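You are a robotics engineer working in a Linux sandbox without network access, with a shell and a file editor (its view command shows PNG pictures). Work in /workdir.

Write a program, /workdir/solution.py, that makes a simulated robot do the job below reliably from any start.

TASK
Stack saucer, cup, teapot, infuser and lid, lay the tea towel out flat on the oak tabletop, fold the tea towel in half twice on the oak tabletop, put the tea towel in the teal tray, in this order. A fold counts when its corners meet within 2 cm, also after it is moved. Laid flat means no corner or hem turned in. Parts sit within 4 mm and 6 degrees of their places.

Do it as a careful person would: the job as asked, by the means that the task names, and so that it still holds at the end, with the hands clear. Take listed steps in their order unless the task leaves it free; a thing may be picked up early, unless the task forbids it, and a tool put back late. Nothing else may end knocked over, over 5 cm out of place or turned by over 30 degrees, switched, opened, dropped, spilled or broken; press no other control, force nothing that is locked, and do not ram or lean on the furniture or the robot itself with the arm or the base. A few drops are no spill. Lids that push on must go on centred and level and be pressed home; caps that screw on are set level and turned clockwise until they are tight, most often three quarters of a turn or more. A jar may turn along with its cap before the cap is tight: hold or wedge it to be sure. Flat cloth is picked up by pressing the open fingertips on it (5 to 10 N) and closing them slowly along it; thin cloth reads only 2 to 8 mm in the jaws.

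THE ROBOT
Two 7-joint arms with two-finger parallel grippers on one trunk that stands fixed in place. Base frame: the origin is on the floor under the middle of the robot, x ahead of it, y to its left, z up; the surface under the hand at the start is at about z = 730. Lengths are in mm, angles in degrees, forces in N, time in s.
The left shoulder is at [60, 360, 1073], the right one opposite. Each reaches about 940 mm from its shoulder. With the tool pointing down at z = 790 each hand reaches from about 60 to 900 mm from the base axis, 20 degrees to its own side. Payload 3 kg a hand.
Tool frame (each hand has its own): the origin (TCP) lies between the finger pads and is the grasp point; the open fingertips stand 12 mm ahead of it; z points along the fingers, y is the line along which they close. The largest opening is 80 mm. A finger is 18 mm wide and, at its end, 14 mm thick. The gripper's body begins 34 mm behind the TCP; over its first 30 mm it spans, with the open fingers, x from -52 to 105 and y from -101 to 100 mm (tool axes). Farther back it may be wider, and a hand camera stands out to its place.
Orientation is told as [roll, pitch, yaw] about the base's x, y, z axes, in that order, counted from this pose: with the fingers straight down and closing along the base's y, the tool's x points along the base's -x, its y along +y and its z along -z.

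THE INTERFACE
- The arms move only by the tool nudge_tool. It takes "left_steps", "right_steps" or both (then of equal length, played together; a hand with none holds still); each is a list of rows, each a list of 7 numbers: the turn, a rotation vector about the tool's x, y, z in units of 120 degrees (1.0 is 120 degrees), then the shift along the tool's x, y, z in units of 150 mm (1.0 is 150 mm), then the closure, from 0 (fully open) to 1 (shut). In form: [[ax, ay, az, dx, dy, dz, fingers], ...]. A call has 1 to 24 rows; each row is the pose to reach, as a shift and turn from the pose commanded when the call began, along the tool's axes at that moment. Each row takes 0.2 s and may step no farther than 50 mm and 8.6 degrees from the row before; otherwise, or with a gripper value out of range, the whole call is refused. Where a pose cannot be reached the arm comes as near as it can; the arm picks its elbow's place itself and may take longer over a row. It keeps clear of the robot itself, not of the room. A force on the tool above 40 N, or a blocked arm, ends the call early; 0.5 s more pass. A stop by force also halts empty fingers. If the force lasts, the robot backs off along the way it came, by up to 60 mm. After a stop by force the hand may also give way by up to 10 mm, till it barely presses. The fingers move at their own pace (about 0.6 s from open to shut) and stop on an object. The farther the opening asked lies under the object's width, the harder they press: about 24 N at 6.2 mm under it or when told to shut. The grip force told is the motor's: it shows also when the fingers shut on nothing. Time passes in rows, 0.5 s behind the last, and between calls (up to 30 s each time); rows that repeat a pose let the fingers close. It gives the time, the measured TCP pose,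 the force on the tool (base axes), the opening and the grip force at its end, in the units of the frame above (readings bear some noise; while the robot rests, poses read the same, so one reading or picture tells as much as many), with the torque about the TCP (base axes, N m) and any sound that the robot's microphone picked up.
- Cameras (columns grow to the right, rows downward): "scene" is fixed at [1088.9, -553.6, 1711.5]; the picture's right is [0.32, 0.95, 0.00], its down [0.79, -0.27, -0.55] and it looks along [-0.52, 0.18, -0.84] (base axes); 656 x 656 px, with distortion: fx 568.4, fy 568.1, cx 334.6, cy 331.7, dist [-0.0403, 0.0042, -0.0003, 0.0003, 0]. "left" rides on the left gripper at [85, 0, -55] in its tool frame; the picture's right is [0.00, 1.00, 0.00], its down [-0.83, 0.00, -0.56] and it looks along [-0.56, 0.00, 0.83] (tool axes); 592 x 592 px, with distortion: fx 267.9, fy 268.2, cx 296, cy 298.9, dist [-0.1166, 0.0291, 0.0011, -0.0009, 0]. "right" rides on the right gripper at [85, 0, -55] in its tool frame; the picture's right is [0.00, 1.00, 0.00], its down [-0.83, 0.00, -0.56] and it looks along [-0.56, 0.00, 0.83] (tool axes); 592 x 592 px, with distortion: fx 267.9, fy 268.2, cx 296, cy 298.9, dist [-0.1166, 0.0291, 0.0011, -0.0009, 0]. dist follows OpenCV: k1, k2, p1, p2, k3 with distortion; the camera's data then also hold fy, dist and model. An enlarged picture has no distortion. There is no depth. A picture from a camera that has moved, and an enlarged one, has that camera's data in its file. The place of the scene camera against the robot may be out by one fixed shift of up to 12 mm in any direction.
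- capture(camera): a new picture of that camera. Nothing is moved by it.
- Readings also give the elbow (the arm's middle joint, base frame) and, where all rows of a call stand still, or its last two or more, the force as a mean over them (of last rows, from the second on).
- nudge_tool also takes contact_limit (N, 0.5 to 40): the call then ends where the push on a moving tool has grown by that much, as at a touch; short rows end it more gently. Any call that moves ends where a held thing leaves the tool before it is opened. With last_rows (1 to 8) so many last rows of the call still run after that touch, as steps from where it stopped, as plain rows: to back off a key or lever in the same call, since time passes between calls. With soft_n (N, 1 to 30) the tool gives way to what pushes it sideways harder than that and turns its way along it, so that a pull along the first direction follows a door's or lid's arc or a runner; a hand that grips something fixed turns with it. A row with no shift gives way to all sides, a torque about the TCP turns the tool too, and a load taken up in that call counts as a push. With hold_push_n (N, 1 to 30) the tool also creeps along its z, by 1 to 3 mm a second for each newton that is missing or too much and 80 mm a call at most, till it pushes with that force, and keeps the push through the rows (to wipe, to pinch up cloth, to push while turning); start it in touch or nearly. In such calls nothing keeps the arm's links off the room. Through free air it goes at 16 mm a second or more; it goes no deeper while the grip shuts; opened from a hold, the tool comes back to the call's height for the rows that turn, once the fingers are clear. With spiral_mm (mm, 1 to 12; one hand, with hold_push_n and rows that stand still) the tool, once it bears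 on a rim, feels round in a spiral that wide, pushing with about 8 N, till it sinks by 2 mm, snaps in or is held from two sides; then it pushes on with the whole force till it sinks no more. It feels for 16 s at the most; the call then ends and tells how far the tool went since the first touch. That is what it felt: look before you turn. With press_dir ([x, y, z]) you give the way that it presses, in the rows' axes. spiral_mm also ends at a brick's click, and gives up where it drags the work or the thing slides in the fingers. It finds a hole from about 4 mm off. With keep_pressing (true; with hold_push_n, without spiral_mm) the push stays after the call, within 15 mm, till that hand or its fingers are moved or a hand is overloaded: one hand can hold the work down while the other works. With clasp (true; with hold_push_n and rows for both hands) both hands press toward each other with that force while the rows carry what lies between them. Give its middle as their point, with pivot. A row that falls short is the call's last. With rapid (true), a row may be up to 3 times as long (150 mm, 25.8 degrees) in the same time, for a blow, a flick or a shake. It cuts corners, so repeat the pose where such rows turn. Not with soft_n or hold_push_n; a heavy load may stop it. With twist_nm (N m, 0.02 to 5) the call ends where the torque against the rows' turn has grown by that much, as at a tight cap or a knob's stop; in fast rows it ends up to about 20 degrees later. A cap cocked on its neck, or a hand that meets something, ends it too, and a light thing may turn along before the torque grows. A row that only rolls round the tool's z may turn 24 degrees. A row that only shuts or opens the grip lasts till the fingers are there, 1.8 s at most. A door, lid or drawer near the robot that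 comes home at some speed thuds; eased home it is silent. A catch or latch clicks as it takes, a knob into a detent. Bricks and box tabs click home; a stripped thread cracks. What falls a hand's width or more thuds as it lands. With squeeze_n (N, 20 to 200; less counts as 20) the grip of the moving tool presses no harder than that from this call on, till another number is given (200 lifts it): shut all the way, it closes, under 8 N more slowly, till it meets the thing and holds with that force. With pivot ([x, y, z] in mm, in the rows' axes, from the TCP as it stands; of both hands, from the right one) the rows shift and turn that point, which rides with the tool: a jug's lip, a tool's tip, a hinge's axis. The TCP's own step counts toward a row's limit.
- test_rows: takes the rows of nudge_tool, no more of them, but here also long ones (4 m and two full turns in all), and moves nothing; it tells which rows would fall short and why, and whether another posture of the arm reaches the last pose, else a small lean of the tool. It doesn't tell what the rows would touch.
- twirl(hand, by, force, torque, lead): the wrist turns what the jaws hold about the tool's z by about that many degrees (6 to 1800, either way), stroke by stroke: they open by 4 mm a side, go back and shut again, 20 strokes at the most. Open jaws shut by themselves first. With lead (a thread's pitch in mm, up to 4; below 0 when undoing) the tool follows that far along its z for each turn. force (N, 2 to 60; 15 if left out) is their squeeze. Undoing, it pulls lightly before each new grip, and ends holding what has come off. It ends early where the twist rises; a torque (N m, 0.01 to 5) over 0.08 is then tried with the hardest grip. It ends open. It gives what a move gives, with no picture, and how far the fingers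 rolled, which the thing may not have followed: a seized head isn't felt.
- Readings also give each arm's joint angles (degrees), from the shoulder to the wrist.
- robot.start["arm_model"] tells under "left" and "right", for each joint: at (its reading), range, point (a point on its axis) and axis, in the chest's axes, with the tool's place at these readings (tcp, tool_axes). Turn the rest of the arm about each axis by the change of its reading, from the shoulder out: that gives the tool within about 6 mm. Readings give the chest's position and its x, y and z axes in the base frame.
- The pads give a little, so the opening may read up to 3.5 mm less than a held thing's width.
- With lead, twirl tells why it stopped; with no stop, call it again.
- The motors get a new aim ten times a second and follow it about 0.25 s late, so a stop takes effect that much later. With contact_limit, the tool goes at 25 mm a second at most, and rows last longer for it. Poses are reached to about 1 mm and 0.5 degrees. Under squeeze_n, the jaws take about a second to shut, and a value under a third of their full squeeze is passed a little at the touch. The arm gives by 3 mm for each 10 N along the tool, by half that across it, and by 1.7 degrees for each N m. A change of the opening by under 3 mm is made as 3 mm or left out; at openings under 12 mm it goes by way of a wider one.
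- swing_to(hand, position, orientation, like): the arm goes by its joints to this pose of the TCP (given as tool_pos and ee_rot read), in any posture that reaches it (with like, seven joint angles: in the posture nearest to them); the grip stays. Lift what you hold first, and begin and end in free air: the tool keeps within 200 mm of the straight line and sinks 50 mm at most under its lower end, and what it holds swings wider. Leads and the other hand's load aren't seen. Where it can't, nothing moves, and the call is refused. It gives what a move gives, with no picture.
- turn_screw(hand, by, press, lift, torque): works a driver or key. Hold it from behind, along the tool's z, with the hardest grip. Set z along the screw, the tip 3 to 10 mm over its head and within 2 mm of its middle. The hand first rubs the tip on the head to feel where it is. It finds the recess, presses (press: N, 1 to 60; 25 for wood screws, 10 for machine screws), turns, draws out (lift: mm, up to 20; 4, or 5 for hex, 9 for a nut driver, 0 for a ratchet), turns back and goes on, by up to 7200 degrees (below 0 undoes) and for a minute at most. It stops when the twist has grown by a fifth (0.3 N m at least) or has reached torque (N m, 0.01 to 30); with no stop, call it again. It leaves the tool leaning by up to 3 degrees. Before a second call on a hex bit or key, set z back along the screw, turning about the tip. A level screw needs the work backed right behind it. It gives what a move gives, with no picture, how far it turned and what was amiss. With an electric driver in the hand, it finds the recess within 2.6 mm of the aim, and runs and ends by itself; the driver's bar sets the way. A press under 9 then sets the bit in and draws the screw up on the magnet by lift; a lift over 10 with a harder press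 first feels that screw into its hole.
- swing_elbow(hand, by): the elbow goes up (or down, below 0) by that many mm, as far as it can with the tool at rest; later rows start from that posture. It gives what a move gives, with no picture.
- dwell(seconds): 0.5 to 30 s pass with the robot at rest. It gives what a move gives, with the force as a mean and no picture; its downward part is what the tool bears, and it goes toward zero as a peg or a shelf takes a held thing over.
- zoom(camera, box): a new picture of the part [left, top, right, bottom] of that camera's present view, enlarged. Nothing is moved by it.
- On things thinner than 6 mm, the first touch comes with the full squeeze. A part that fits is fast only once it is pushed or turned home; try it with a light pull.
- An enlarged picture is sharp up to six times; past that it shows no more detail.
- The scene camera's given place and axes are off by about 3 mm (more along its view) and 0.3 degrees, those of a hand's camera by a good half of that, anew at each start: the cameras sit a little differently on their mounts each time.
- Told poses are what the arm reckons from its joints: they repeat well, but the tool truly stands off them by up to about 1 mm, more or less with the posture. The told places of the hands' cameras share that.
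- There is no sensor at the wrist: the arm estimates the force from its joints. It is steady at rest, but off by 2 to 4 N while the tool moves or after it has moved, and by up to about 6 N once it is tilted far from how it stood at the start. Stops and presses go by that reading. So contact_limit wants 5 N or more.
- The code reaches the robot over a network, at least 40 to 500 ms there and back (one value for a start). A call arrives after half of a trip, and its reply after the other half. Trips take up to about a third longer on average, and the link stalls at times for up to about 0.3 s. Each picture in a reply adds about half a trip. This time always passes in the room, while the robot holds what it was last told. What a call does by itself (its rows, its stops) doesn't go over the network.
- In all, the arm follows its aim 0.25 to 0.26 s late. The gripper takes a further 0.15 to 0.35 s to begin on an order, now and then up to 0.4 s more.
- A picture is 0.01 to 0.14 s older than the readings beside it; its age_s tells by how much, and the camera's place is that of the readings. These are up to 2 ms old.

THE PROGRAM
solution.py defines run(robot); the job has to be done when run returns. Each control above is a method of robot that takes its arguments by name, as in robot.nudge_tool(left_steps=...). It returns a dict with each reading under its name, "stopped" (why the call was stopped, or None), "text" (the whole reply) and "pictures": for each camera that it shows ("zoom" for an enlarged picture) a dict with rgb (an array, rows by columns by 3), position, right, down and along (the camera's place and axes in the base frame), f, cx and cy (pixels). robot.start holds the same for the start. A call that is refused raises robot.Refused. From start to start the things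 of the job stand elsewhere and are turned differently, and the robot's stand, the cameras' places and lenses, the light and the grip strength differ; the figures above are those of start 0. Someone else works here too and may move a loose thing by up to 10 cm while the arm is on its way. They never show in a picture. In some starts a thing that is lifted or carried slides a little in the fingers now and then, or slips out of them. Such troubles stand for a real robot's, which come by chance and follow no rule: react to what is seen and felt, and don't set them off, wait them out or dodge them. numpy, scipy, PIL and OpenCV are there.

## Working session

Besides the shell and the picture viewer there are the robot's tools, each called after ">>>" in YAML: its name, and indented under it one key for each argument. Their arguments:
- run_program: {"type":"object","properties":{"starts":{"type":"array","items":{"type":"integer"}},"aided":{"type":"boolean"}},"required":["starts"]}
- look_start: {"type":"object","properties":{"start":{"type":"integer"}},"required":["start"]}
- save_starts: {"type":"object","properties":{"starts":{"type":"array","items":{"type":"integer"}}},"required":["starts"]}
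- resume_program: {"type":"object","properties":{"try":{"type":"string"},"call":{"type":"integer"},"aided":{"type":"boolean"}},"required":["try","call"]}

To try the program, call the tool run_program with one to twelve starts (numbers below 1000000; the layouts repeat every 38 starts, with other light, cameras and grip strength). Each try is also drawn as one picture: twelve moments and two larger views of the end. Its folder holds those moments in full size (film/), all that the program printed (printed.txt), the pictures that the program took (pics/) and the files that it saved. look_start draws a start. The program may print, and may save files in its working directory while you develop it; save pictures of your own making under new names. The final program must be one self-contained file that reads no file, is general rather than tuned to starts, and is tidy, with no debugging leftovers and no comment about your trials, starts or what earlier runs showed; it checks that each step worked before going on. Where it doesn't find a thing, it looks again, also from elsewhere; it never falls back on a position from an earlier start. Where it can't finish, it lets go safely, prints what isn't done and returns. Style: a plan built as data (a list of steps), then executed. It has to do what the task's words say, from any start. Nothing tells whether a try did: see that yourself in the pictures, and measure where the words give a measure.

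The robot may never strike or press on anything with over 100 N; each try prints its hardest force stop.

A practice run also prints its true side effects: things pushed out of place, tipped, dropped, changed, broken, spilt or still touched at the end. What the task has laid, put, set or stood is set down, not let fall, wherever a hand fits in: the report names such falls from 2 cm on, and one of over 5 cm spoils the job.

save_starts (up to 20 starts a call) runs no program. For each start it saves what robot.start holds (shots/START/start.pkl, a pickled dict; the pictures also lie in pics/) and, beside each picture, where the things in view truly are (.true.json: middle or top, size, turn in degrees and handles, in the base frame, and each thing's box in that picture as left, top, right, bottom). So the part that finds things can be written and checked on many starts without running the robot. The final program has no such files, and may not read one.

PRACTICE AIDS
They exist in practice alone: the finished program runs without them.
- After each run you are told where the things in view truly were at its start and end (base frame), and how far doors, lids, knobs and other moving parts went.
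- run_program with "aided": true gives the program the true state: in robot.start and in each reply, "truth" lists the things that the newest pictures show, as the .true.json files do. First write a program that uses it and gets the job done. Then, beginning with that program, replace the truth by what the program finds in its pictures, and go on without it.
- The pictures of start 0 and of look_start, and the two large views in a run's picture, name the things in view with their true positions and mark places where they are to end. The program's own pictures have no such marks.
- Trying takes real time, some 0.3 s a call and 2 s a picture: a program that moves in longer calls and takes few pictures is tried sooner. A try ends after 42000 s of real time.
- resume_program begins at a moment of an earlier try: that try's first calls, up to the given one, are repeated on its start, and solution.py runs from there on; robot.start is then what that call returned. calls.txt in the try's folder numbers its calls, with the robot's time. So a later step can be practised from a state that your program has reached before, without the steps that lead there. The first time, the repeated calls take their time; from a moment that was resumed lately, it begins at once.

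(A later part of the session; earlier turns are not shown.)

```bash
cd /workdir; cat dev/cloth.py
```

```text
# ---------------------------------------------------------------- seeing the towel

TOWEL = np.array([392.0, 270.0])


def yellowness(view):
    red, yellow, _ = np.moveaxis(view.tones, -1, 0)
    return (ramp(yellow - red, 0.28, 0.62) * ramp(red, -0.2, -0.05)).astype(np.float32)


def outer_contour(mask):
    """The columns and rows round a mask's largest patch."""
    return max(cv2.findContours(mask.astype(np.uint8), cv2.RETR_EXTERNAL, cv2.CHAIN_APPROX_NONE)[0], key=len)[:, 0]


@dataclass
class Tip:
    """A pointed place of the outline, with ways to pinch it: a cost, the middle and the tool's yaw."""
    point: np.ndarray
    angle: float
    pinches: list


class Outline:
    """The towel as it shows from above: its area, its middle, and points 2 mm apart round its rim."""
    CELL = 1.5

    def __init__(self, views, table):
        points = table.grid(TABLE_HALF[0] + 45.0, TABLE_HALF[1], self.CELL, 2.0)[:-int(45.0 / self.CELL)]
        cover, count = pooled(views, [yellowness(view) for view in views], points)
        labels, number = ndimage.label(ndimage.binary_opening(ndimage.gaussian_filter(cover, 0.7) > 0.5))
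        sizes = np.bincount(labels.ravel(), minlength=2)[1:] * self.CELL ** 2
        if sizes.max() < 1500.0:
            raise Failed("the towel was not seen")
        mask = ndimage.binary_fill_holes(labels == np.argmax(sizes) + 1)
        self.area, self.middle = mask.sum() * self.CELL ** 2, points[mask].mean(0)
        columns, rows = outer_contour(mask).T
        rim = ndimage.gaussian_filter1d(points[rows, columns], 1.0, axis=0, mode="wrap")
        length = np.cumsum(norm(rim - np.roll(rim, 1, 0)))
        chosen = np.searchsorted(length, np.arange(0.0, length[-1], 2.0))
        self.rim, self.sure = rim[chosen], ndimage.binary_erosion(count > 0, iterations=3, border_value=1)[rows, columns][chosen]
        if np.cross(self.rim, np.roll(self.rim, -1, 0))[:, 2].sum() < 0:
            self.rim, self.sure = self.rim[::-1], self.sure[::-1]
        self.rim += np.cross(unit(np.roll(self.rim, -2, 0) - np.roll(self.rim, 2, 0)), UP) * self.CELL / 2

    def tips(self):
        rim, count = self.rim, len(self.rim)
        ahead, behind = np.roll(rim, -18, 0) - rim, np.roll(rim, 18, 0) - rim
        angle = (heading(behind) - heading(ahead)) % 360.0
        sharpest = (angle == ndimage.minimum_filter1d(angle, 31, mode="wrap")) & (angle < 140.0)
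        tips = []
        for i in np.flatnonzero(sharpest & ndimage.minimum_filter1d(self.sure, 31, mode="wrap")):
            pinches = []
            for way in (1, -1):
                near, middle, far, across = (rim[(i + way * k) % count] for k in (4, 15, 27, -15))
                inward = np.cross(UP, unit(far - near)) * way
                point = middle + inward * min(12.0, norm(across - middle) / 2)
                pinches += [(abs(skew) / 4.0, point, heading(inward) + skew) for skew in (0.0, -20.0, 20.0)]
            inward = unit(unit(ahead[i]) + unit(behind[i]))
            pinches += [(12.0, rim[i] + inward * 34.0, heading(inward) + 90.0), (18.0, rim[i] + inward * 34.0, heading(inward))]
            tips.append(Tip(rim[i], angle[i], pinches))
        return tips

    def box(self, angle):
        """The frame and the size of the rectangle that the rim follows, with u nearest to this heading."""
        centre, _, turned = cv2.minAreaRect(self.rim[:, :2].astype(np.float32))
        frame = Frame((*centre, 0.0), angle + wrap(turned - angle, 90.0))
        for _ in range(3):
            local = frame.local(self.rim)[:, :2]
            half, sides, slopes = np.abs(local).max(0), np.zeros((2, 2)), []
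            for axis, sign in product((0, 1), (-1, 1)):
                on = (local[:, axis] * sign > half[axis] / 2) & (np.abs(local[:, 1 - axis]) < 0.7 * half[1 - axis])
                along, out = local[on, 1 - axis], local[on, axis]
                if on.sum() < 10:
                    return frame, 2 * half
                sides[axis, (sign + 1) // 2] = np.median(out)
                slopes.append((np.polyfit(along, out, 1)[0] * (1 if axis else -1), half[1 - axis] ** 2))
            slope = np.average(np.array(slopes)[:, 0], weights=np.array(slopes)[:, 1])
            frame = Frame(frame.at(*sides.mean(1)), frame.angle + np.degrees(np.arctan(slope)))
        return frame, sides[:, 1] - sides[:, 0]

    def edges_across(self, frame, u, band=25.0):
        """Where the rim lies on both sides of a frame's u axis, near this place along it."""
        local = frame.local(self.rim)
        near = local[np.abs(local[:, 0] - u) < band, 1]
        if not (np.any(near < 0) and np.any(near > 0)):
            raise Failed("the towel has lost its shape")
        return np.array([np.median(near[near < 0]), np.median(near[near > 0])])

    def dents(self, frame, size):
        """How far the rim stays from each corner of a rectangle, and its deepest dent anywhere."""
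        corners = frame.at(size[0] / 2 * np.array([-1, -1, 1, 1]), size[1] / 2 * np.array([-1, 1, -1, 1]), 2.0)
        return norm(self.rim - corners[:, None]).min(1), -frame.outside(size / 2, self.rim).min()


def see_towel(job, closely=False):
    """The outline of the towel on the table. Closely takes two looks from right above it."""
    views = []
    for place in (job.towel, job.table.at(-120.0, -150.0), job.table.at(-120.0, 120.0), job.table.at(100.0, 0.0)):
        if closely and not views:
            hand = job.hover(place, 360.0)
            views.append(job.capture(hand))
            job.turn_half_round(hand)
            views.append(job.capture(hand))
        else:
            views.append(job.look(place, 430.0))
        try:
            outline = Outline(views, job.table)
        except Failed:
            continue
        job.towel = outline.middle
        note('towel', outline)
        if outline.sure.mean() > 0.97 or len(views) > 3:
            return outline
    raise Failed("the towel was not found")


def lower_tips(view, guess):
    """Rays to the lowest places of the hanging towel's outline in a picture, with the outline's angle at each.

    Cloth seen edge-on is pale, so the outline takes in whatever is faintly yellow and joins the plainly yellow part.
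    """
    across = np.cross(unit(at_height(guess - view.origin, 0.0)), UP)
    points = guess + np.arange(-200.0, 200.0)[:, None] * across + np.arange(-150.0, 310.0)[:, None, None] * UP
    tones, seen = view.sample(view.tones, points)
    red, yellow, _ = np.moveaxis(tones, -1, 0)
    labels = ndimage.label(seen & (yellow - red > 0.45) & (red > -0.1))[0]
    plain = np.isin(labels, np.flatnonzero(np.bincount(labels.ravel())[1:] > 300) + 1)
    if not plain.any():
        raise Failed("the hanging towel was not seen")
    tint, away = yellow - 0.7 * np.abs(red), ndimage.distance_transform_edt(~plain)
    faint = seen & (away < 55.0) & (tint > np.median(tint[(away > 25.0) & (away < 90.0)]) + 0.1)
    labels = ndimage.label(faint | plain, np.ones((3, 3)))[0]
    rim = outer_contour(labels == np.argmax(np.bincount(labels[plain])))
    before, after = (unit(np.roll(rim, way * 14, 0) - rim) for way in (1, -1))
    angle = np.degrees(np.arccos(np.clip(np.sum(before * after, -1), -1.0, 1.0)))
    height = rim[:, 1] + angle / 8.0
    lowest = np.flatnonzero((height == ndimage.minimum_filter1d(height, 41, mode="wrap")) & (height < height.min() + 70.0))
    return [(unit(points[rim[i, 1], rim[i, 0]] - view.origin), angle[i]) for i in sorted(lowest, key=height.take)[:4]]


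def lowest_point(views, guess):
    """The lowest place of the hanging towel on which the views agree, and whether it is plainly a corner."""
    options = []
    for tips in product(*(lower_tips(view, guess) for view in views)):
        off_ray = [np.eye(3) - np.outer(ray, ray) for ray, _ in tips]
        point = np.linalg.solve(sum(off_ray), sum(x @ view.origin for x, view in zip(off_ray, views)))
        miss = max(norm(x @ (point - view.origin)) for x, view in zip(off_ray, views))
        angle = max(angle for _, angle in tips)
        options.append((point[2] + 8.0 * miss + angle / 4.0, point, miss < 12.0 and angle < 130.0))
    return min(options, key=lambda option: option[0])[1:]


# ---------------------------------------------------------------- handling cloth

@dataclass
class Grip:
    """How to pinch: the fingers' gap when set down and when the pleat stands, their rise then, and their last gap.

    A fold is held lightly, since a hard squeeze makes the layers slide on each other.
    """
    gap: float
    narrow: float
    rise: float
    shut: float


PINCH_FORCE = 9.0
NIP = Grip(42.0, 14.0, 3.0, 0.0)
WIDE_NIP = Grip(56.0, 16.0, 3.0, 0.0)
ONE_LAYER = Grip(50.0, 18.0, 3.5, 3.3)
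TWO_LAYERS = Grip(54.0, 20.0, 2.0, 5.4)
SCOOP = Grip(60.0, 22.0, 3.0, 0.0)


def clear_of_trays(job, points):
    return np.minimum(job.tray.outside(TRAY_HALF, points), job.tea_tray.outside(TEA_TRAY_HALF, points))


def clear_of_china(job, points, radius=0.0):
    """How far points, or level discs round them, are from the tea things with their handles."""
    room = np.inf
    for part, placing in job.placings.items():
        reach = max([part.radius] + [r for r, _ in part.limbs]) / 2 + part.radius / 2
        beside = norm((points - placing.foot)[..., :2]) - reach - radius
        room = np.minimum(room, np.maximum(beside, points[..., 2] - placing.foot[2] - part.height))
    return room


def arm_room(job, hand, p, axes):
    """How far a whole arm stays above the trays and off the tea things."""
    undersides = posed_balls(hand, p, axes) - UP * BALLS[:, None]
    return min(clear_of_china(job, undersides, BALLS).min(), undersides[:, 2].min() - TABLE_Z - TRAY_RIM)


def asides(stage):
    """How two hands that are close lean their tools toward each other, which keeps the arms apart.

    Hands that stand back to back, with their cameras outward, need little of that.
    """
    if len(stage) == 1:
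        return dict.fromkeys(stage, 0.0)
    line = at_height(stage["right"][0] - stage["left"][0], 0.0)
    inward = {"left": unit(line), "right": -unit(line)}
    backs = sum(ramp(np.sum(bearing(stage[hand][1]) * inward[hand], -1), 0.8, 0.95) for hand in HANDS)
    lean = 0.36 * ramp(304.0 - 62.0 * backs - norm(line), 0.0, 55.0)
    return {hand: inward[hand] * lean[..., None] for hand in HANDS}


def poses_of(stage):
    return {hand: (stage[hand][0], leant_for_reach(hand, *stage[hand], aside)) for hand, aside in asides(stage).items()}


def headroom(job, p, pointing, yaw):
    """How far the lower corners of the gripper's body stay above the table and off the trays."""
    camera, across = tool_sides(pointing, yaw)
    corners = np.array([p - 34.0 * pointing + x * camera + y * across for x, y, z in HAND_BODY if z == -34.0])
    heights = corners[..., 2] - TABLE_Z
    return np.min([np.maximum(frame.outside(half, corners), heights - top) for frame, half, top in (
        (job.table, TABLE_HALF, 0.0), (job.tray, TRAY_HALF, TRAY_RIM + 6.0), (job.tea_tray, TEA_TRAY_HALF, TEA_TRAY_RIM + 6.0))], (0, 1))


def stage_cost(job, stage, upright=30.0):
    """The cost of hands at places, given as {hand: (positions, yaws)} for any number of candidates at once."""
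    cost, arms = 0.0, []
    for hand, aside in asides(stage).items():
        p, yaw = stage[hand]
        pointing, reached = pointing_for_reach(hand, p, aside)
        arms.append(arm_balls(hand, p, pointing, yaw))
        cost = cost + upright * (1.0 - np.sum(pointing * unit(aside - UP), -1)) + ~reached * IMPOSSIBLE
        cost = cost + lacking(160.0 - np.abs(wrist_roll(hand, p, yaw)), 25.0, 4.0)
        room = clear_of_china(job, arms[-1][..., :6, :] - UP * 35.0, 45.0).min(-1)
        cost = cost + lacking(room, 35.0, 4.0) + lacking(room, 20.0, 1.0)
        cost = cost + lacking(headroom(job, p, pointing, yaw), 11.0, 0.3)
        cost = cost + lacking(np.maximum(clear_of_trays(job, p), p[..., 2] - TABLE_Z - 15.0), 55.0, 1.5)
        cost = cost + lacking(p[..., 0], 230.0) + lacking(-job.table.local(p)[..., 0], 125.0 - TABLE_HALF[0], 2.0)
    return cost + crowding(*arms, *(SHOULDER[other(hand)][None] for hand in stage if len(stage) == 1))


def candidate(index, shape, stage):
    """One candidate's stage out of a stage of many."""
    return {hand: (np.broadcast_to(p, (*shape, 3))[index], np.broadcast_to(yaw, shape)[index])
            for hand, (p, yaw) in stage.items()}


def legs_through(job, stages):
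    """Legs through stages, with the tools leant for reach. Two hands turn round each other without parting."""
    now = {hand: (p, yaw_of(axes)) for hand, (p, axes) in job.rig.aim.items()}
    legs = []
    for stage in stages:
        rolls = {hand: [wrist_roll(hand, *now[hand]), wrist_roll(hand, *stage[hand])] for hand in stage}
        parts = max(max(abs(rolls[hand][1] - rolls[hand][0]) / 60.0, norm(p - now[hand][0]) / 170.0)
                    for hand, (p, _) in stage.items())
        for share in np.linspace(0.0, 1.0, int(parts) + 2)[1:]:
            places = {hand: now[hand][0] + (p - now[hand][0]) * share for hand, (p, _) in stage.items()}
            if len(stage) == 2:
                spans = [at_height(x["left"][0] - x["right"][0], 0.0) for x in (now, stage)]
                angle = heading(spans[0]) + wrap(heading(spans[1]) - heading(spans[0])) * share
                half = bearing(angle) * np.interp(share, (0, 1), norm(spans)) / 2
                middle = (places["left"] + places["right"]) / 2
                places = {hand: at_height(middle + half * side, places[hand][2]) for hand, side in zip(HANDS, (1, -1))}
            legs.append(poses_of({hand: (p, np.interp(share, (0, 1), rolls[hand]) - wrist_roll(hand, p, 0.0))
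                                  for hand, p in places.items()}))
        now.update(stage)
    return legs


def choose(job, what, costs, legs_of):
    """The index of the cheapest candidate whose legs clear everything and pass a dry run."""
    order, posts = np.argsort(costs, axis=None), job.posts()
    for flat in order[RANKS[RANKS < len(order)]]:
        index = np.unravel_index(flat, costs.shape)
        if costs[index] < IMPOSSIBLE:
            legs = legs_of(index)
            rows = job.rig.samples(legs, 60.0, 30.0)[1:]
            room = min(job.clearance(p, axes, 20.0, posts) for row in rows for p, axes, _ in row.values())
            note('choose', what[:22], costs[index], room, [(hand[0], job.table.local(p).astype(int), int(wrap(yaw_of(y) - job.table.angle))) for hand, (p, y) in legs[-1].items()] if room > 8 else '')
            if room > 8.0 and job.rig.can(legs):
                return index
    raise Failed("no way was found to " + what)


def convey(job, stages, step=40.0):
    """Takes the cloth through stages and checks that the hands still have it."""
    arrived = job.rig.play(legs_through(job, stages), step=step)
    note('convey', 'towel')
    if not all(job.holds(hand) for stage in stages for hand in stage):
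        raise Failed("the towel slipped out of the fingers")
    if not arrived:
        raise Failed("the hands did not get through with the towel")


def raised(job, hands, h):
    """The stage in which the hands have risen, if need be, to a height above the table."""
    aims = {hand: job.rig.aim[hand] for hand in hands}
    return {hand: (at_height(p, max(p[2], TABLE_Z + h)), yaw_of(axes)) for hand, (p, axes) in aims.items()}


def press_poses(job, hand, ways, gap):
    """Costs and poses for setting both fingertips on the cloth, from ways to do so: a cost, the middle and the yaw."""
    posts, options = job.posts(), []
    for (extra, point, yaw), half_turn, lean in product(ways, (0.0, 180.0), (0.0, 10.0, -10.0, 20.0, -20.0, 30.0, -30.0)):
        axes = tool_axes(yaw + half_turn, lean)
        p = at_height(point, TABLE_Z + 2.0 - TIP * axes[2, 2] + 9.0 * abs(axes[2, 0]))
        cost = extra + job.pose_cost(hand, p, axes, gap, posts) + abs(lean)
        if cost < IMPOSSIBLE:
            options.append((cost + job.turn_cost(hand, p, axes) / 4, {hand: (p, axes)}))
    return options


def press_pairs(job, ways, gap):
    """The same for both hands at once, from each hand's ways."""
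    options = [press_poses(job, hand, ways[hand], gap) for hand in HANDS]
    if not all(options):
        return []
    left, right = (np.array([posed_balls(hand, *poses[hand]) for _, poses in some]) for hand, some in zip(HANDS, options))
    crowds = crowding(left[:, None], right) / 2
    return [(a[0] + b[0] + crowd, {**a[1], **b[1]})
            for (a, b), crowd in zip(product(*options), crowds.ravel()) if crowd < IMPOSSIBLE / 2]


def reachable(job, options, gap):
    """The poses of the cheapest option (cost, {hand: pose}) that a dry run finds a way to."""
    options = sorted((option for option in options if option[0] < IMPOSSIBLE), key=lambda option: option[0])
    for rank in RANKS[RANKS < len(options)]:
        poses = options[rank][1]
        job.park(*(hand for hand in HANDS if hand not in poses or rank > 2))
        above = {hand: (p + UP * 60.0, axes, gap) for hand, (p, axes) in poses.items()}
        if job.rig.can(job.legs_to(above) + [poses]):
            note('reach', rank, options[rank][0], [(hand[0], job.table.local(p)[:2], yaw_of(axes) - job.table.angle, np.degrees(np.arccos(-axes[2, 2] * 0.999999))) for hand, (p, axes) in poses.items()])
            return poses
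    raise Failed("the hands do not get to the towel")


def press(job, poses, gap, force, narrow=None):
    """Presses the open fingertips on the cloth at poses ({hand: (position, axes)}) and may slowly narrow their gap."""
    rig = job.rig
    job.go({hand: (p + UP * 60.0, axes, gap) for hand, (p, axes) in poses.items()})
    rig.play([{hand: (p + UP * h,) for hand, (p, _) in poses.items()} for h in (12.0, 4.0)], step=26.0)
    downs = {hand: -axes[2] for hand, (_, axes) in poses.items()}
    alike = np.ptp(list(downs.values()), axis=0).max() < 0.2
    for hands in [list(poses)] if alike else [[hand] for hand in poses]:
        legs = [dict(dict.fromkeys(hands, ()), rows=6)]
        if narrow:
            legs.append(dict(dict.fromkeys(hands, (None, None, narrow)), rows=int((gap - narrow) / 4.0)))
        rig.play(legs, hold_push_n=force, press_dir=[float(x) for x in unit(sum(downs[hand] for hand in hands))])


def pinch(job, poses, grip):
    """Gathers a pleat at poses, takes the pressure off and closes on it. Tells whether every hand has it."""
    rig = job.rig
    job.cornered -= set(poses)
    press(job, poses, grip.gap, PINCH_FORCE, grip.narrow); miss(job, 'narrow')
    rig.play([dict({hand: (rig.aim[hand][0] + UP * (grip.rise + 0.45 * PINCH_FORCE),) for hand in poses}, rows=2)])
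    rig.settle(*poses)
    rig.play([dict(dict.fromkeys(poses, (None, None, grip.shut)), rows=3), dict.fromkeys(poses, ())])
    note('pinch', [(rig.width(hand), rig.reading[hand + '_finger_force']) for hand in poses], 'towel')
    return all(job.holds(hand) for hand in poses)


def release(job, hands, gap=50.0, onward=()):
    """Opens the hands and lifts them away, after going onward through any stages, which tips the pleat over."""
    rig = job.rig
    if not hands:
        return
    job.cornered -= set(hands)
    rig.play([dict.fromkeys(hands, (None, None, gap))])
    legs = legs_through(job, onward) or [{hand: (rig.aim[hand][0] + UP * 8.0,) for hand in hands}]
    rig.play(legs + [{hand: (pose[0] + UP * 80.0,) for hand, pose in legs[-1].items()}], step=30.0)


def stretch(job, longest):
    """Parts the hands slowly until the cloth between them is taut. Gives how far apart they then are."""
    rig = job.rig
    span = rig.aim["left"][0] - rig.aim["right"][0]
    outward = unit(span) * max(longest - norm(span), 6.0) / 2
    stage = {hand: (rig.aim[hand][0] + outward * side, yaw_of(rig.aim[hand][1])) for hand, side in zip(HANDS, (1, -1))}
    rig.play([poses_of(stage)], step=10.0, contact_limit=6.0)
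    note('stretch', norm(rig.pose("left")[0] - rig.pose("right")[0]), 'towel')
    return norm(rig.pose("left")[0] - rig.pose("right")[0])
```

```bash
cd /workdir; cat dev/towel.py
```

```text
# ---------------------------------------------------------------- finding corners in the air

DIAGONAL = 456.0


def beside(tip, toward, back, up, lean):
    return tip - bearing(toward) * back + UP * up, tool_axes(toward, lean)


def approach(hand, tip):
    """The heading along which a hand can best reach up to a point in the air."""
    swing = np.interp(norm((tip - SHOULDER[hand])[:2]), (350.0, 550.0, 650.0, 750.0), (80.0, 60.0, 42.0, 36.0))
    return azimuth(hand, tip) + (swing if hand == "right" else -swing)


def looking_poses(hand, tip):
    side = 1.0 if hand == "right" else -1.0
    return [beside(tip, approach(hand, tip) + side * swing, 215.0, 110.0, 85.0) for swing in (22.0, 0.0, -22.0)]


def reaching_poses(tip, toward):
    """Poses that bring the fingers, pointing upward, round a hanging corner from below."""
    return [beside(tip, toward, *place) for place in ((170.0, -30.0, 120.0), (15.0, -40.0, 125.0), (0.0, 20.0, 125.0))]


def legs_to_look(job, hand, tip):
    first, *rest = looking_poses(hand, tip)
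    return [{hand: pose} for pose in job.rig.route(hand, job.rig.aim[hand], first, OPEN) + rest]


def hang_up(job, holder, twist):
    """Lifts the towel clear of the table, to where the other hand can reach its lower end. Gives that place."""
    taker, options = other(holder), []
    for u, v, h in product(np.arange(-200.0, -39.0, 40.0), np.arange(-100.0, 101.0, 40.0), (300.0, 345.0, 390.0)):
        tip = job.table.at(u, v, h)
        if pointing_for_reach(holder, tip + UP * DIAGONAL)[1]:
            room = min(arm_room(job, taker, *pose) for pose in reaching_poses(tip, approach(taker, tip))[:2])
            distance = norm((tip - SHOULDER[taker])[:2])
            options.append((norm(tip - job.table.at(-100.0, -20.0, 300.0)) / 10.0 + lacking(room, 60.0, 5.0)
                            + lacking(130.0, abs(distance - 570.0), 20.0), tip))
    options.sort(key=lambda option: option[0])
    for rank in RANKS[RANKS < len(options)]:
        tip = options[rank][1]
        toward = approach(taker, tip)
        stages = [raised(job, [holder], 300.0), {holder: (tip + UP * DIAGONAL, toward + 180.0 + twist)}]
        reaching = [{taker: pose} for pose in reaching_poses(tip, toward)]
        if job.rig.can(legs_through(job, stages) + legs_to_look(job, taker, tip) + reaching):
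            note('station', holder, rank, options[rank][0], job.table.local(tip))
            convey(job, stages)
            return tip
    raise Failed("no place was found to hang the towel")


def find_lowest_corner(job, hand, guess):
    """Looks at the hanging towel from three sides, and again if it ends far from the guess."""
    for _ in range(2):
        legs, views = legs_to_look(job, hand, guess), []
        if not job.rig.can(legs):
            break
        for part in (legs[:-2], legs[-2:-1], legs[-1:]):
            job.rig.play(part + [{hand: ()}])
            views.append(job.rig.capture(hand))
            note('look', 'low')
        tip, is_corner = lowest_point(views, guess)
        note('lowest', tip, 'low', is_corner, 'length', norm(tip - job.rig.aim[other(hand)][0]))
        if abs(tip[2] - guess[2]) < 110.0:
            return tip, is_corner
        guess = at_height(guess, np.clip(tip[2] - 30.0, guess[2], guess[2] + 170.0))
    raise Failed("the lower end of the hanging towel was not found")


def levelling_legs(job, taker, tip, toward):
    """Legs that swing two hands from one above the other to side by side, with the tools turning downward."""
    holder = other(taker)
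    top = job.rig.aim[holder][0]
    span, legs = np.clip(norm(top - tip) - 70.0, 250.0, 370.0), []
    for share in (1 / 3, 2 / 3, 1.0):
        line = bearing(toward) * np.sin(share * np.pi / 2) + UP * np.cos(share * np.pi / 2)
        middle = at_height((top + tip) / 2, np.interp(share, (0, 1), ((top + tip)[2] / 2, tip[2] + 120.0)))
        legs.append(poses_of({taker: (middle - line * span / 2, toward), holder: (middle + line * span / 2, toward + 180.0)}))
        if share < 1.0:
            legs[-1][taker] = beside(middle - line * span / 2, toward, 0.0, 0.0, 125.0 * (1.0 - share))
    return legs


def take_lowest_corner(job, holder, twist):
    """Hangs the towel from one hand and takes its lowest corner with the other. Gives how far down that hung."""
    rig, taker = job.rig, other(holder)
    tip, is_corner = find_lowest_corner(job, taker, hang_up(job, holder, twist))
    length = norm(tip - rig.aim[holder][0])
    for swing in (0.0, 12.0, -12.0, 24.0, -24.0):
        toward = approach(taker, tip) + swing
        poses, levelling = reaching_poses(tip, toward), levelling_legs(job, taker, tip, toward)
        if min(arm_room(job, taker, *pose) for pose in poses) > 10.0 and rig.can([{taker: pose} for pose in poses] + levelling):
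            break
    else:
        raise Failed("the hand does not get to the hanging corner")
    rig.move(taker, *poses[:2])
    rig.move(taker, poses[2], (), (None, None, 0.0), step=22.0)
    note('air', swing, rig.width(taker), 'held', rig.capture(taker))
    if not job.holds(taker):
        rig.move(taker, (None, None, OPEN), *poses[1::-1], looking_poses(taker, tip)[1])
        raise Failed("the hanging corner was not gripped")
    if not rig.play(levelling, step=40.0) or not all(map(job.holds, HANDS)):
        raise Failed("the towel slipped out of the fingers")
    note('level', 'held')
    job.cornered = job.cornered | {taker} if is_corner else job.cornered - {taker}
    return length


def hand_over(job, keeper):
    """Brings both hands close together high above the table and lets one of them go."""
    rig, hand, path = job.rig, other(keeper), ((0.0, 630.0),)
    lays = lays_over(job, np.arange(-260.0, -19.0, 40.0), np.arange(-100.0, 121.0, 40.0), np.arange(-150.0, -29.0, 20.0), 1.0)
    here = {hand: p for hand, (p, _) in rig.aim.items()}
    costs = sum(norm(p - here[hand]) for hand, (p, _) in lays.stages(250.0, path)[0].items()) / 30.0
    costs += lacking(-job.table.outside(TABLE_HALF, lays.at(0.0, 0.0)), 100.0)
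    convey(job, best_lay(job, "hand the towel over", lays, costs, 250.0, path).stages(250.0, path))
    rig.move(hand, (None, None, OPEN))
    p, axes = rig.aim[hand]
    p = p + unit(p - rig.aim[keeper][0]) * 130.0
    rig.move(hand, (p, leant_for_reach(hand, p, yaw_of(axes))))


# ---------------------------------------------------------------- laying the towel out

SHORT_SPAN = 295.0
CROWN = ((240.0, 290.0), (232.0, 238.0), (130.0, 182.0), (0.0, 105.0))
SPREAD = ((405.0, 425.0), (400.0, 392.0), (280.0, 320.0), (125.0, 170.0), (50.0, 100.0), (15.0, 50.0), (0.0, 28.0))


def pinching_cost(job, hand, points, spread):
    """A cost for how badly a hand could pinch at points that may turn out so far from these."""
    return (lacking(spare_reach(hand, at_height(points, TABLE_Z + 14.0)), spread)
            + lacking(clear_of_trays(job, points), spread + 30.0)
            + lacking(-job.table.outside(TABLE_HALF, points), spread + 10.0)
            + lacking(clear_of_china(job, points), spread + 70.0))


class Lays:
    """Ways for both hands to lay the towel down, moving square to the line between them with the cloth trailing.

    Each has the middle between the hands at its end, the heading from the left hand to the right one, and each
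    hand's yaw against that line.
    """

    def __init__(self, *fields):
        self.fields = np.broadcast_arrays(*fields)
        self.x, self.y, self.angle, self.side, *self.grips = self.fields

    def __getitem__(self, index):
        return Lays(*(field[index] for field in self.fields))

    def at(self, along, back, h=0.0):
        middle = np.stack([self.x, self.y, np.full_like(self.x, TABLE_Z + h)], -1)
        return middle + bearing(self.angle) * along + bearing(self.angle + 90.0 * self.side) * back

    def onward(self):
        return self.angle - 90.0 * self.side

    def stages(self, span, path):
        return [{hand: (self.at(way * span / 2, back, h), self.angle + grip)
                 for hand, way, grip in zip(HANDS, (-1, 1), self.grips)} for back, h in path]


def lays_over(job, us, vs, angles, side):
    u, v, angle = (x.ravel() for x in np.meshgrid(us, vs, angles))
    return Lays(*job.table.at(u, v).T[:2], job.table.angle + angle, side, 0.0, 0.0)


def best_lay(job, what, lays, costs, span, path):
    """Chooses among lays with their costs, and with yaws that twist the cloth in the fingers little."""
    aim = job.rig.aim
    line = heading(aim["right"][0] - aim["left"][0])
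    reach = sum(lacking(spare_reach(hand, p), -60.0, 20.0)
                for stage in lays.stages(span, path[::3]) for hand, (p, _) in stage.items())
    best = np.argsort(costs + reach)[:120, None, None]
    twists = np.meshgrid(*[np.arange(-90.0, 91.0, 30.0)] * 2)
    lays = Lays(*lays[best].fields[:4], *(yaw_of(aim[hand][1]) - line + twist for hand, twist in zip(HANDS, twists)))
    stages = lays.stages(span, path)
    costs = costs[best] + sum((twist / 20.0) ** 2 for twist in twists) + sum(stage_cost(job, x) for x in stages) / 3
    for hand in HANDS:
        roll = wrist_roll(hand, *stages[0][hand]) - wrist_roll(hand, aim[hand][0], yaw_of(aim[hand][1]))
        costs += IMPOSSIBLE * (np.abs(roll) > 190.0)
    lift = raised(job, HANDS, 200.0)
    return lays[choose(job, what, costs, lambda index: legs_through(job, [lift] + lays[index].stages(span, path)))]


def hang_taut(job, lay, path, longest):
    """Lifts the towel to the start of a path and pulls it taut. Gives how far apart the hands then are."""
    span = norm(job.rig.aim["left"][0] - job.rig.aim["right"][0])
    convey(job, [raised(job, HANDS, 200.0)] + lay.stages(np.clip(span - 15.0, 190.0, longest - 85.0), path[:1]))
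    return stretch(job, longest)


def across_line(pinches, line):
    """Ways to pinch, with a cost where the pleat would not run along a line."""
    return [(cost + 12.0 * np.sin(np.radians(yaw - heading(line))) ** 2, point, yaw) for cost, point, yaw in pinches]


def take_two(job, pairs):
    """Pinches the best of some pairs (cost, tip, tip) with both hands. Tells whether they got to one."""
    options = []
    for cost, *tips in pairs:
        for order in (tips, tips[::-1]):
            line = order[1].point - order[0].point
            ways = {hand: across_line(tip.pinches, line) for hand, tip in zip(HANDS, order)}
            turned = lacking(70.0, abs(wrap(heading(line) - job.table.angle + 90.0)), 4.0)
            lifted = crowding(*(arm_balls(hand, tip.point + UP * 200.0, -UP, heading(line)) for hand, tip in zip(HANDS, order)))
            options += [(cost + more + turned + lifted, poses) for more, poses in press_pairs(job, ways, NIP.gap)]
    try:
        poses = reachable(job, [option for option in options if option[0] < 300.0], NIP.gap)
    except Failed:
        return False
    if not pinch(job, poses, NIP):
        raise Failed("the towel was not gripped by both hands")
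    return True


def take_anywhere(job, outline):
    """Pinches the towel with one hand, at best on a square corner far from its middle."""
    ways = [(cost + abs(tip.angle - 90.0) / 6.0 + (240.0 - norm(tip.point - outline.middle)) / 4.0, point, yaw)
            for tip in outline.tips() for cost, point, yaw in tip.pinches]
    ways += [(110.0, outline.middle, yaw) for yaw in (0.0, 60.0, 120.0)]
    if not pinch(job, reachable(job, [x for hand in HANDS for x in press_poses(job, hand, ways, NIP.gap)], NIP.gap), NIP):
        raise Failed("the towel was not gripped")


def next_corner(lays, keeper, back=165.0):
    """Where the corner a short edge from the keeper's lies, once the towel hung by its diagonal has been trailed."""
    return lays.at(105.0 if keeper == "right" else -105.0, back)


def keeper_cost(job, lays, keeper):
    """The cost of lays if this hand is to keep its corner and the other one is to take the next."""
    hand, corner, touchdown = other(keeper), next_corner(lays, keeper), next_corner(lays, keeper, CROWN[1][0])
    cost = pinching_cost(job, hand, corner, 45.0) + 60.0 * (keeper not in job.cornered)
    cost += lacking(np.minimum(-job.table.outside(TABLE_HALF, touchdown), clear_of_trays(job, touchdown)), 65.0, 5.0)
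    return cost + stage_cost(job, {hand: (corner + UP * 14.0, lays.angle), keeper: lays.stages(440.0, CROWN)[-1][keeper]}) / 2


def crown_lays(job):
    """The ways to trail the towel's two free corners on the table, with their costs."""
    lays = lays_over(job, np.arange(-100.0, 141.0, 20.0), np.arange(-160.0, 61.0, 20.0), np.arange(-135.0, -44.0, 15.0), -1.0)
    costs = np.minimum(*(keeper_cost(job, lays, keeper) for keeper in HANDS))
    costs += np.abs(wrap(lays.angle - job.table.angle + 90.0)) / 10.0
    for (back, h), along in product(CROWN, np.linspace(-230.0, 230.0, 9)):
        hem = lays.at(along, back, h - min(h, 222.0, 380.0 - 1.45 * abs(along)))
        costs += lacking(clear_of_china(job, hem), 35.0, 6.0)
    return lays, costs + sum(lacking(spare_reach(hand, p), -110.0, 12.0) for hand, (p, _) in lays.stages(440.0, CROWN)[-1].items())


def lay_crown(job, lays, costs):
    """Pulls the diagonal taut and trails the corners that hang below it on the table.

    Gives the hand that is to let go, and where the corner next to the other hand should lie.
    """
    lay = best_lay(job, "hang the towel by its diagonal", lays, costs, 450.0, CROWN)
    span = hang_taut(job, lay, CROWN, 475.0) - 8.0
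    note('crown', 'held')
    convey(job, lay.stages(span, CROWN), step=30.0)
    keeper = min(HANDS, key=lambda keeper: keeper_cost(job, lay, keeper))
    return other(keeper), next_corner(lay, keeper)


def take_next_corner(job, hand, place):
    """Lets a hand go and pinches with it the corner that lies near a place."""
    keeper = other(hand)
    p, axes = job.rig.aim[keeper]
    held = at_height(p, TABLE_Z)
    for aside in (0.5, 0.25):
        leant = leant_for_reach(keeper, p, yaw_of(axes), unit(place - held) * aside)
        if job.clearance(p, leant, 0.0, job.posts()) > 20.0 and job.rig.can([{keeper: (p, leant)}]):
            job.rig.move(keeper, (p, leant))
            break
    for grip in (NIP, WIDE_NIP):
        release(job, [hand])
        tips = Outline([job.look(place, 340.0)], job.table).tips()
        note('tips', job.table.local(place), [(job.table.local(tip.point)[:2].astype(int), int(tip.angle)) for tip in tips], 'towel')
        ways = [(cost + norm(tip.point - place) / 4.0 + abs(tip.angle - 90.0) / 4.0, point, yaw)
                for tip in tips if 150.0 < norm(tip.point - held) < 290.0 and norm(tip.point - place) < 110.0 and tip.angle < 125.0
                for cost, point, yaw in across_line(tip.pinches, tip.point - held)]
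        if not ways:
            raise Failed("the towel's next corner did not show")
        if pinch(job, reachable(job, press_poses(job, hand, ways, grip.gap), grip.gap), grip):
            return
    raise Failed("the towel's next corner was not gripped")


def lane(job):
    """The line between the trays, as a place along the table's v, that the towel is best laid along."""
    lines = job.table.at(np.linspace(-270.0, 120.0, 14), np.arange(-120.0, 120.0, 2.0)[:, None])
    costs = lacking(clear_of_trays(job, lines).min(1), TOWEL[1] / 2 + 45.0, 20.0)
    costs += lacking(clear_of_trays(job, lines).min(1), TOWEL[1] / 2 + 10.0, 1.0)
    reach = [lacking(spare_reach(hand, lines[:, end] + UP * 14.0), 5.0, 6.0) for hand in HANDS for end in (1, -2)]
    return job.table.local(lines[np.argmin(costs + np.minimum(reach[0] + reach[3], reach[1] + reach[2])), 0])[1]


def spread(job):
    """Draws the towel by the two held corners onto the table, till they are past its near edge."""
    middle = lane(job)
    lays = lays_over(job, np.arange(-380.0, -279.0, 12.5), middle + np.arange(-60.0, 16.0, 15.0), -90.0, 1.0)
    u, v, _ = job.table.local(lays.at(0.0, 0.0)).T
    costs = np.abs(u + 330.0) / 3.0 + np.abs(v - middle) / 3.0
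    costs += lacking(clear_of_trays(job, job.table.at(-100.0, v)), TOWEL[1] / 2 + 10.0, 3.0)
    lay = best_lay(job, "spread the towel", lays, costs, 235.0, SPREAD)
    span = hang_taut(job, lay, SPREAD, SHORT_SPAN + 10.0)
    if span > SHORT_SPAN:
        raise Failed("the hands did not have a short edge of the towel")
    note('edge', 'held')
    convey(job, lay.stages(span - 6.0, SPREAD), step=30.0)
    job.towel = lay.at(0.0, 230.0)


def draw_onto_table(job):
    """Lets the held corners drop over the table's edge and draws the towel back up by its far end."""
    goal = job.table.at(TOWEL[0] - TABLE_HALF[0] - 8.0, lane(job))
    hand = min(HANDS, key=lambda hand: -min(spare_reach(hand, p + UP * 14.0) for p in (goal, goal - job.table.u * 100.0)))
    release(job, [hand])
    outline = Outline([job.look(job.towel, 400.0)], job.table)
    note('laid', outline, 'towel')
    u, v, _ = job.table.local(outline.rim).T
    if u.max() < -170.0:
        raise Failed("too little of the towel lay on the table")
    far = u > u.max() - 90.0
    middle = (v[far].min() + v[far].max()) / 2
    point = job.table.at(np.median(u[far & (np.abs(v - middle) < 50.0)]) - 20.0, middle)
    options = []
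    for cost, poses in press_poses(job, hand, [(0.0, goal, job.table.angle)], OPEN):
        p, axes = poses[hand]
        start = at_height(point, p[2])
        options.append((cost + job.pose_cost(hand, start, axes, OPEN, job.posts()), {hand: (start, axes)}))
    poses = reachable(job, options, OPEN)
    press(job, poses, OPEN, 7.0)
    release(job, [other(hand)])
    job.rig.move(hand, (job.rig.aim[hand][0] + goal - point,), (), step=12.0, hold_push_n=7.0,
                 press_dir=[float(x) for x in -poses[hand][1][2]])
    release(job, [hand], OPEN)
    job.towel = goal - job.table.u * 180.0


def set_down_cloth(job):
    """Opens the hands, after laying whatever cloth they hold on the free part of the table."""
    holders = sorted((hand for hand in HANDS if job.holds(hand)), key=lambda hand: spare_reach(hand, job.table.at(-100.0, 0.0, 50.0)))
    release(job, [hand for hand in HANDS if hand not in holders[-1:] and job.rig.gap[hand] < OPEN], OPEN)
    for hand in holders[-1:]:
        job.park(other(hand))
        ends = job.table.grid(200.0, 120.0, 20.0)[:, :, None]
        yaws = yaw_of(job.rig.aim[hand][1]) + np.array([0.0, -60.0, 60.0])
        stages = [{hand: (ends + job.table.u * u + UP * h, yaws)} for u, h in ((160.0, 470.0), (150.0, 330.0), (0.0, 35.0))]
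        costs = sum(stage_cost(job, stage) for stage in stages) + norm(ends - job.table.at(-150.0, -20.0)) / 5.0
        costs += lacking(clear_of_china(job, ends), 130.0) + lacking(-job.table.outside(TABLE_HALF, ends), 80.0)
        lift = raised(job, [hand], 300.0)

        def legs_of(index):
            return legs_through(job, [lift] + [candidate(index, costs.shape, stage) for stage in stages])

        job.rig.play(legs_of(choose(job, "set the towel down", costs, legs_of)), step=35.0)
        job.towel = at_height(job.rig.aim[hand][0], TABLE_Z) + job.table.u * 80.0
        release(job, [hand], OPEN)


def short_edges(outline):
    """Pairs of square corners, with costs, that lie a short edge apart on a towel that is mostly open."""
    pairs = []
    for a, b in combinations(outline.tips(), 2):
        flaws = abs(norm(a.point - b.point) - TOWEL[1]), abs(a.angle - 90.0), abs(b.angle - 90.0)
        depth = abs(np.cross(unit(a.point - b.point), outline.middle - a.point)[2])
        if outline.area > 0.65 * TOWEL.prod() and flaws[0] < 40.0 and max(flaws[1:]) < 22.0 and depth > 145.0:
            pairs.append((sum(flaws) / 2.0, a, b))
    return pairs


def take_short_edge(job, attempt):
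    """From the towel in one hand or both, gets to both holding the ends of a short edge."""
    holder = max((hand for hand in HANDS if job.holds(hand)), key=lambda hand: hand in job.cornered)
    for count in range(4):
        if job.holds(other(holder)):
            hand_over(job, holder)
        elif job.rig.gap[other(holder)] < OPEN:
            release(job, [other(holder)], OPEN)
            job.park(other(holder))
        length = take_lowest_corner(job, holder, (0.0, 70.0, -70.0)[attempt % 3])
        holder = other(holder)
        if length > 410.0 - 10.0 * count:
            lays, costs = crown_lays(job)
            note('crown cost', costs.min(), sorted(job.cornered))
            if costs.min() < 50.0 + 30.0 * count:
                return take_next_corner(job, *lay_crown(job, lays, costs))
    raise Failed("the towel did not hang open")


def open_out(job, attempt):
    """One round of getting a short edge into the hands and spreading the towel by it."""
    if len(job.free_hands()) < 2:
        take_short_edge(job, attempt)
    elif not take_two(job, short_edges(job.outline)):
        take_anywhere(job, job.outline)
        take_short_edge(job, attempt)
    spread(job)
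    draw_onto_table(job)


def is_flat(job, outline):
    frame, size = outline.box(job.table.angle)
    corners, deepest = outline.dents(frame, size)
    note('flat', job.table.local(frame.centre), frame.angle - job.table.angle, size, corners, deepest, 'towel')
    return np.all(size > TOWEL - 9.0) and corners.max() < 10.0 and deepest < 10.0
```

```bash
cd /workdir; cat dev/fold.py
```

```text
# ---------------------------------------------------------------- folding

INSET = 21.0
PACKET = TOWEL / 2
HEADINGS = np.arange(-180.0, 180.0, 15.0)


def fold_path(low, brush):
    """The crease's way down, as distances from its end and heights. The hems first brush the table, then trail."""
    return ((low + brush + 30.0, low + 30.0), (low + brush + 10.0, low + 7.0), (low + 10.0, low - 12.0),
            (0.45 * low, 0.6 * low), (0.0, 27.0), (-45.0, 35.0))


def off_free_table(job, points, margin):
    """A cost for cloth that lies at these points, near a tray or the table's edge."""
    return lacking(np.minimum(clear_of_trays(job, points), -job.table.outside(TABLE_HALF, points)), margin, 3.0)


def piece_cost(job, middles, angles, size):
    """The same for whole rectangles of this size, with their first side along the headings."""
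    return np.max([off_free_table(job, middles + bearing(angles) * u * size[0] + bearing(angles + 90.0) * v * size[1], 16.0)
                   for u, v in product((-0.5, 0.0, 0.5), repeat=2)], 0)


def creasing_cost(job, middles, angles, length):
    """How badly the hands, back to back, could pinch the ends of lines of this length."""
    costs = []
    for line in (angles, angles + 180.0):
        half, places = bearing(line) * (length / 2 - INSET), at_height(middles, TABLE_Z + 22.0)
        costs.append(stage_cost(job, {"left": (places - half, line), "right": (places + half, line + 180.0)}, 300.0))
    return np.minimum(*costs)


def slide(job, frame, goal):
    """Presses on the middle of the folded towel and slides it, turning as well, from one frame to another."""
    posts, options, turned = job.posts(), [], wrap(goal.angle - frame.angle)
    for hand in HANDS:
        for cost, poses in press_poses(job, hand, [(0.0, frame.centre, frame.angle + yaw) for yaw in (0.0, 90.0)], OPEN):
            p, axes = poses[hand]
            q, final = p + goal.centre - frame.centre, turn(UP, turned) @ axes
            if abs(wrist_roll(hand, q, yaw_of(final)) - wrist_roll(hand, p, yaw_of(axes)) - turned) < 120.0:
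                options.append((cost + job.pose_cost(hand, q, final, OPEN, posts), poses))
    poses = reachable(job, options, OPEN)
    (hand, (_, axes)), = poses.items()
    press(job, poses, OPEN, 6.0)
    job.rig.move(hand, (job.rig.aim[hand][0] + goal.centre - frame.centre, turn(UP, turned) @ axes), (),
                 step=15.0, swing=7.0, hold_push_n=6.0, press_dir=[float(x) for x in -axes[2]])
    release(job, [hand], OPEN)
    job.towel, job.crease = goal.centre, job.crease + turned


def bring_within_reach(job, frame, size):
    """Slides the folded towel to where both hands can pinch its middle line, the frame's u, if they can't here."""
    middles, angles = job.table.grid(220.0, 140.0, 20.0)[:, :, None], frame.angle + np.arange(-90.0, 91.0, 15.0)
    costs = creasing_cost(job, middles, angles, size[0]) + piece_cost(job, middles, angles, size)
    costs += 40.0 + norm(middles - frame.centre) / 10.0 + np.abs(angles - frame.angle) / 5.0
    here = creasing_cost(job, frame.centre, frame.angle, size[0])
    note('within', here, costs.min())
    if here > costs.min():
        i, j, k = np.unravel_index(np.argmin(costs), costs.shape)
        slide(job, frame, Frame(middles[i, j, 0], angles[k]))
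    return here > costs.min()


def pinch_middle_line(job, outline, frame, size, grip):
    """Pinches the towel with both hands near the ends of its middle line, the frame's u."""
    reach = size[0] / 2 - INSET
    ends = [frame.at(u, outline.edges_across(frame, u * 0.8).mean()) for u in (-reach, reach)]
    angle = heading(ends[1] - ends[0])
    note('ends', [job.table.local(e) for e in ends], 'towel')
    options = []
    for first in HANDS:
        for cost, poses in press_pairs(job, {first: [(0.0, ends[0], angle)], other(first): [(0.0, ends[1], angle)]}, grip.gap):
            facing = sum(np.dot(axes[:, 0], frame.centre - p) > 0.0 for p, axes in poses.values())
            options.append((cost + 15.0 * facing, poses))
    if not pinch(job, reachable(job, options, grip.gap), grip):
        raise Failed("the towel's middle line was not gripped")


def fold_lays(job, hang, path, outlook):
    """The ways to lay down the towel that hangs from the hands, with costs; outlook gives those for the next step."""
    aim = job.rig.aim
    line = aim["right"][0] - aim["left"][0]
    span = norm(line)
    grid = np.meshgrid(np.arange(-260.0, 201.0, 20.0), np.arange(-160.0, 141.0, 20.0), HEADINGS, (1.0, -1.0))
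    u, v, angle, side = (x.ravel() for x in grid)
    grips = [yaw_of(aim[hand][1]) - heading(line) for hand in HANDS]
    lays = Lays(*job.table.at(u, v).T[:2], job.table.angle + angle, side, *grips)
    turned = np.abs(wrap(lays.angle - heading(line)))
    costs = turned / 6.0 + norm(lays.at(0.0, path[0][0]) - at_height(aim["left"][0] + line / 2, TABLE_Z)) / 25.0
    costs += piece_cost(job, lays.at(0.0, (path[1][0] - 10.0) / 2), lays.angle, (span + 2 * INSET, path[1][0] + 10.0))
    best = np.flatnonzero((costs < 90.0) & (turned < 125.0))
    lays = lays[best]
    stages = lays.stages(span, path)
    costs = costs[best] + sum(stage_cost(job, stages[i], upright) for i, upright in ((0, 50.0), (2, 50.0), (4, 150.0), (5, 10.0))) / 2
    for hand in HANDS:
        roll = wrist_roll(hand, *stages[0][hand]) - wrist_roll(hand, aim[hand][0], yaw_of(aim[hand][1]))
        costs += IMPOSSIBLE * (np.abs(roll) > 170.0)
    return lays, costs + outlook(lays.at(0.0, hang / 2 - 16.0), lays.onward())


def lay_fold(job, hang, path, outlook):
    """Lifts the pinched line till both halves hang together, and lays them down."""
    span = norm(job.rig.aim["right"][0] - job.rig.aim["left"][0])
    lays, costs = fold_lays(job, hang, path, outlook)
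    lift = raised(job, HANDS, path[0][1] + 10.0)
    lay = lays[choose(job, "lay the fold down", costs, lambda index: legs_through(
        job, [lift] + lays[index].stages(span, path)))]
    convey(job, [lift], step=30.0); miss(job, 'hang', lay.onward())
    convey(job, lay.stages(span, path)[:3], 28.0); miss(job, 'brush', lay.onward())
    convey(job, lay.stages(span, path)[3:5], 28.0); miss(job, 'down', lay.onward())
    release(job, HANDS, 24.0, lay.stages(span, path)[5:])
    job.towel, job.crease = lay.at(0.0, hang / 2 - 16.0), float(lay.onward())
    job.outline = see_towel(job, closely=True)
    frame, size = job.outline.box(job.crease)
    note('fold', job.table.local(job.towel), job.table.local(frame.centre), frame.angle - job.table.angle, size, job.outline.dents(frame, size), 'towel'); miss(job, 'fold')


def fold_across(job):
    """Folds the flat towel so that its short edges meet."""
    frame, size = job.outline.box(job.table.angle + 90.0)
    pinch_middle_line(job, job.outline, frame, size, ONE_LAYER)
    lay_fold(job, PACKET[0], fold_path(194.0, 55.0), lambda middles, creases: np.minimum(creasing_cost(job, middles, creases, PACKET[0]), 80.0))


def tray_frame(job):
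    """The teal tray's frame, with v pointing to the free part of the table."""
    return Frame(job.tray.centre, job.table.angle + wrap(job.tray.angle - job.table.angle, 180.0))


def boarding_cost(job, middles, creases):
    """How far packets lie from the place beside the tray, with the crease toward it, from which they go in."""
    tray = tray_frame(job)
    return np.minimum(np.abs(wrap(creases - tray.angle + 90.0)) / 2.0, 25.0) + norm(middles - tray.at(0.0, 220.0)) / 15.0


def fold_again(job):
    """Folds the towel at right angles to its first crease."""
    if bring_within_reach(job, *job.outline.box(job.crease)):
        job.outline = see_towel(job, closely=True); miss(job, 'slid')
    pinch_middle_line(job, job.outline, *job.outline.box(job.crease), TWO_LAYERS); miss(job, 'pinch2')
    lay_fold(job, PACKET[1], fold_path(120.0, 100.0), lambda middles, creases: boarding_cost(job, middles, creases))


def put_away(job):
    """Takes the packet by its last crease and draws it over the rim into the tray."""
    tray = tray_frame(job)
    frame, size = job.outline.box(job.crease)
    if abs(wrap(frame.angle - tray.angle + 90.0)) > 20.0 or abs(tray.local(frame.centre)[0]) > 50.0:
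        slide(job, frame, Frame(tray.at(0.0, 225.0), tray.angle - 90.0))
        job.outline = see_towel(job); miss(job, 'slid')
        frame, size = job.outline.box(job.crease)
    grip = frame.at(size[0] / 2 - 18.0, 0.0)
    options = [option for hand in HANDS for option in press_poses(job, hand, [(0.0, grip, frame.angle + 90.0)], 60.0)]

    def stages_of(poses):
        (hand, (p, axes)), = poses.items()
        yaw = yaw_of(axes) + tray.angle - 90.0 - frame.angle
        return [{hand: (p + UP * 25.0, yaw_of(axes))}] + [
            {hand: (tray.at(0.0, v, h), yaw)} for v, h in ((130, 68), (70, 70), (0, 62), (-52, 45), (-47, 28))]

    poses = reachable(job, [(cost + sum(stage_cost(job, x) for x in stages_of(poses)[1:4]), poses) for cost, poses in options], 60.0)
    if not pinch(job, poses, SCOOP):
        raise Failed("the packet was not gripped")
    miss(job, 'scoop'); job.rig.capture(list(poses)[0])
    convey(job, stages_of(poses)[:3], step=20.0); miss(job, 'rim'); convey(job, stages_of(poses)[3:], step=20.0); miss(job, 'in')
    release(job, list(poses), 26.0)
    job.towel = tray.centre
    job.outline = see_towel(job)
    note('tray', tray.local(job.outline.rim).min(0), tray.local(job.outline.rim).max(0), 'towel'); miss(job, 'tray')
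```

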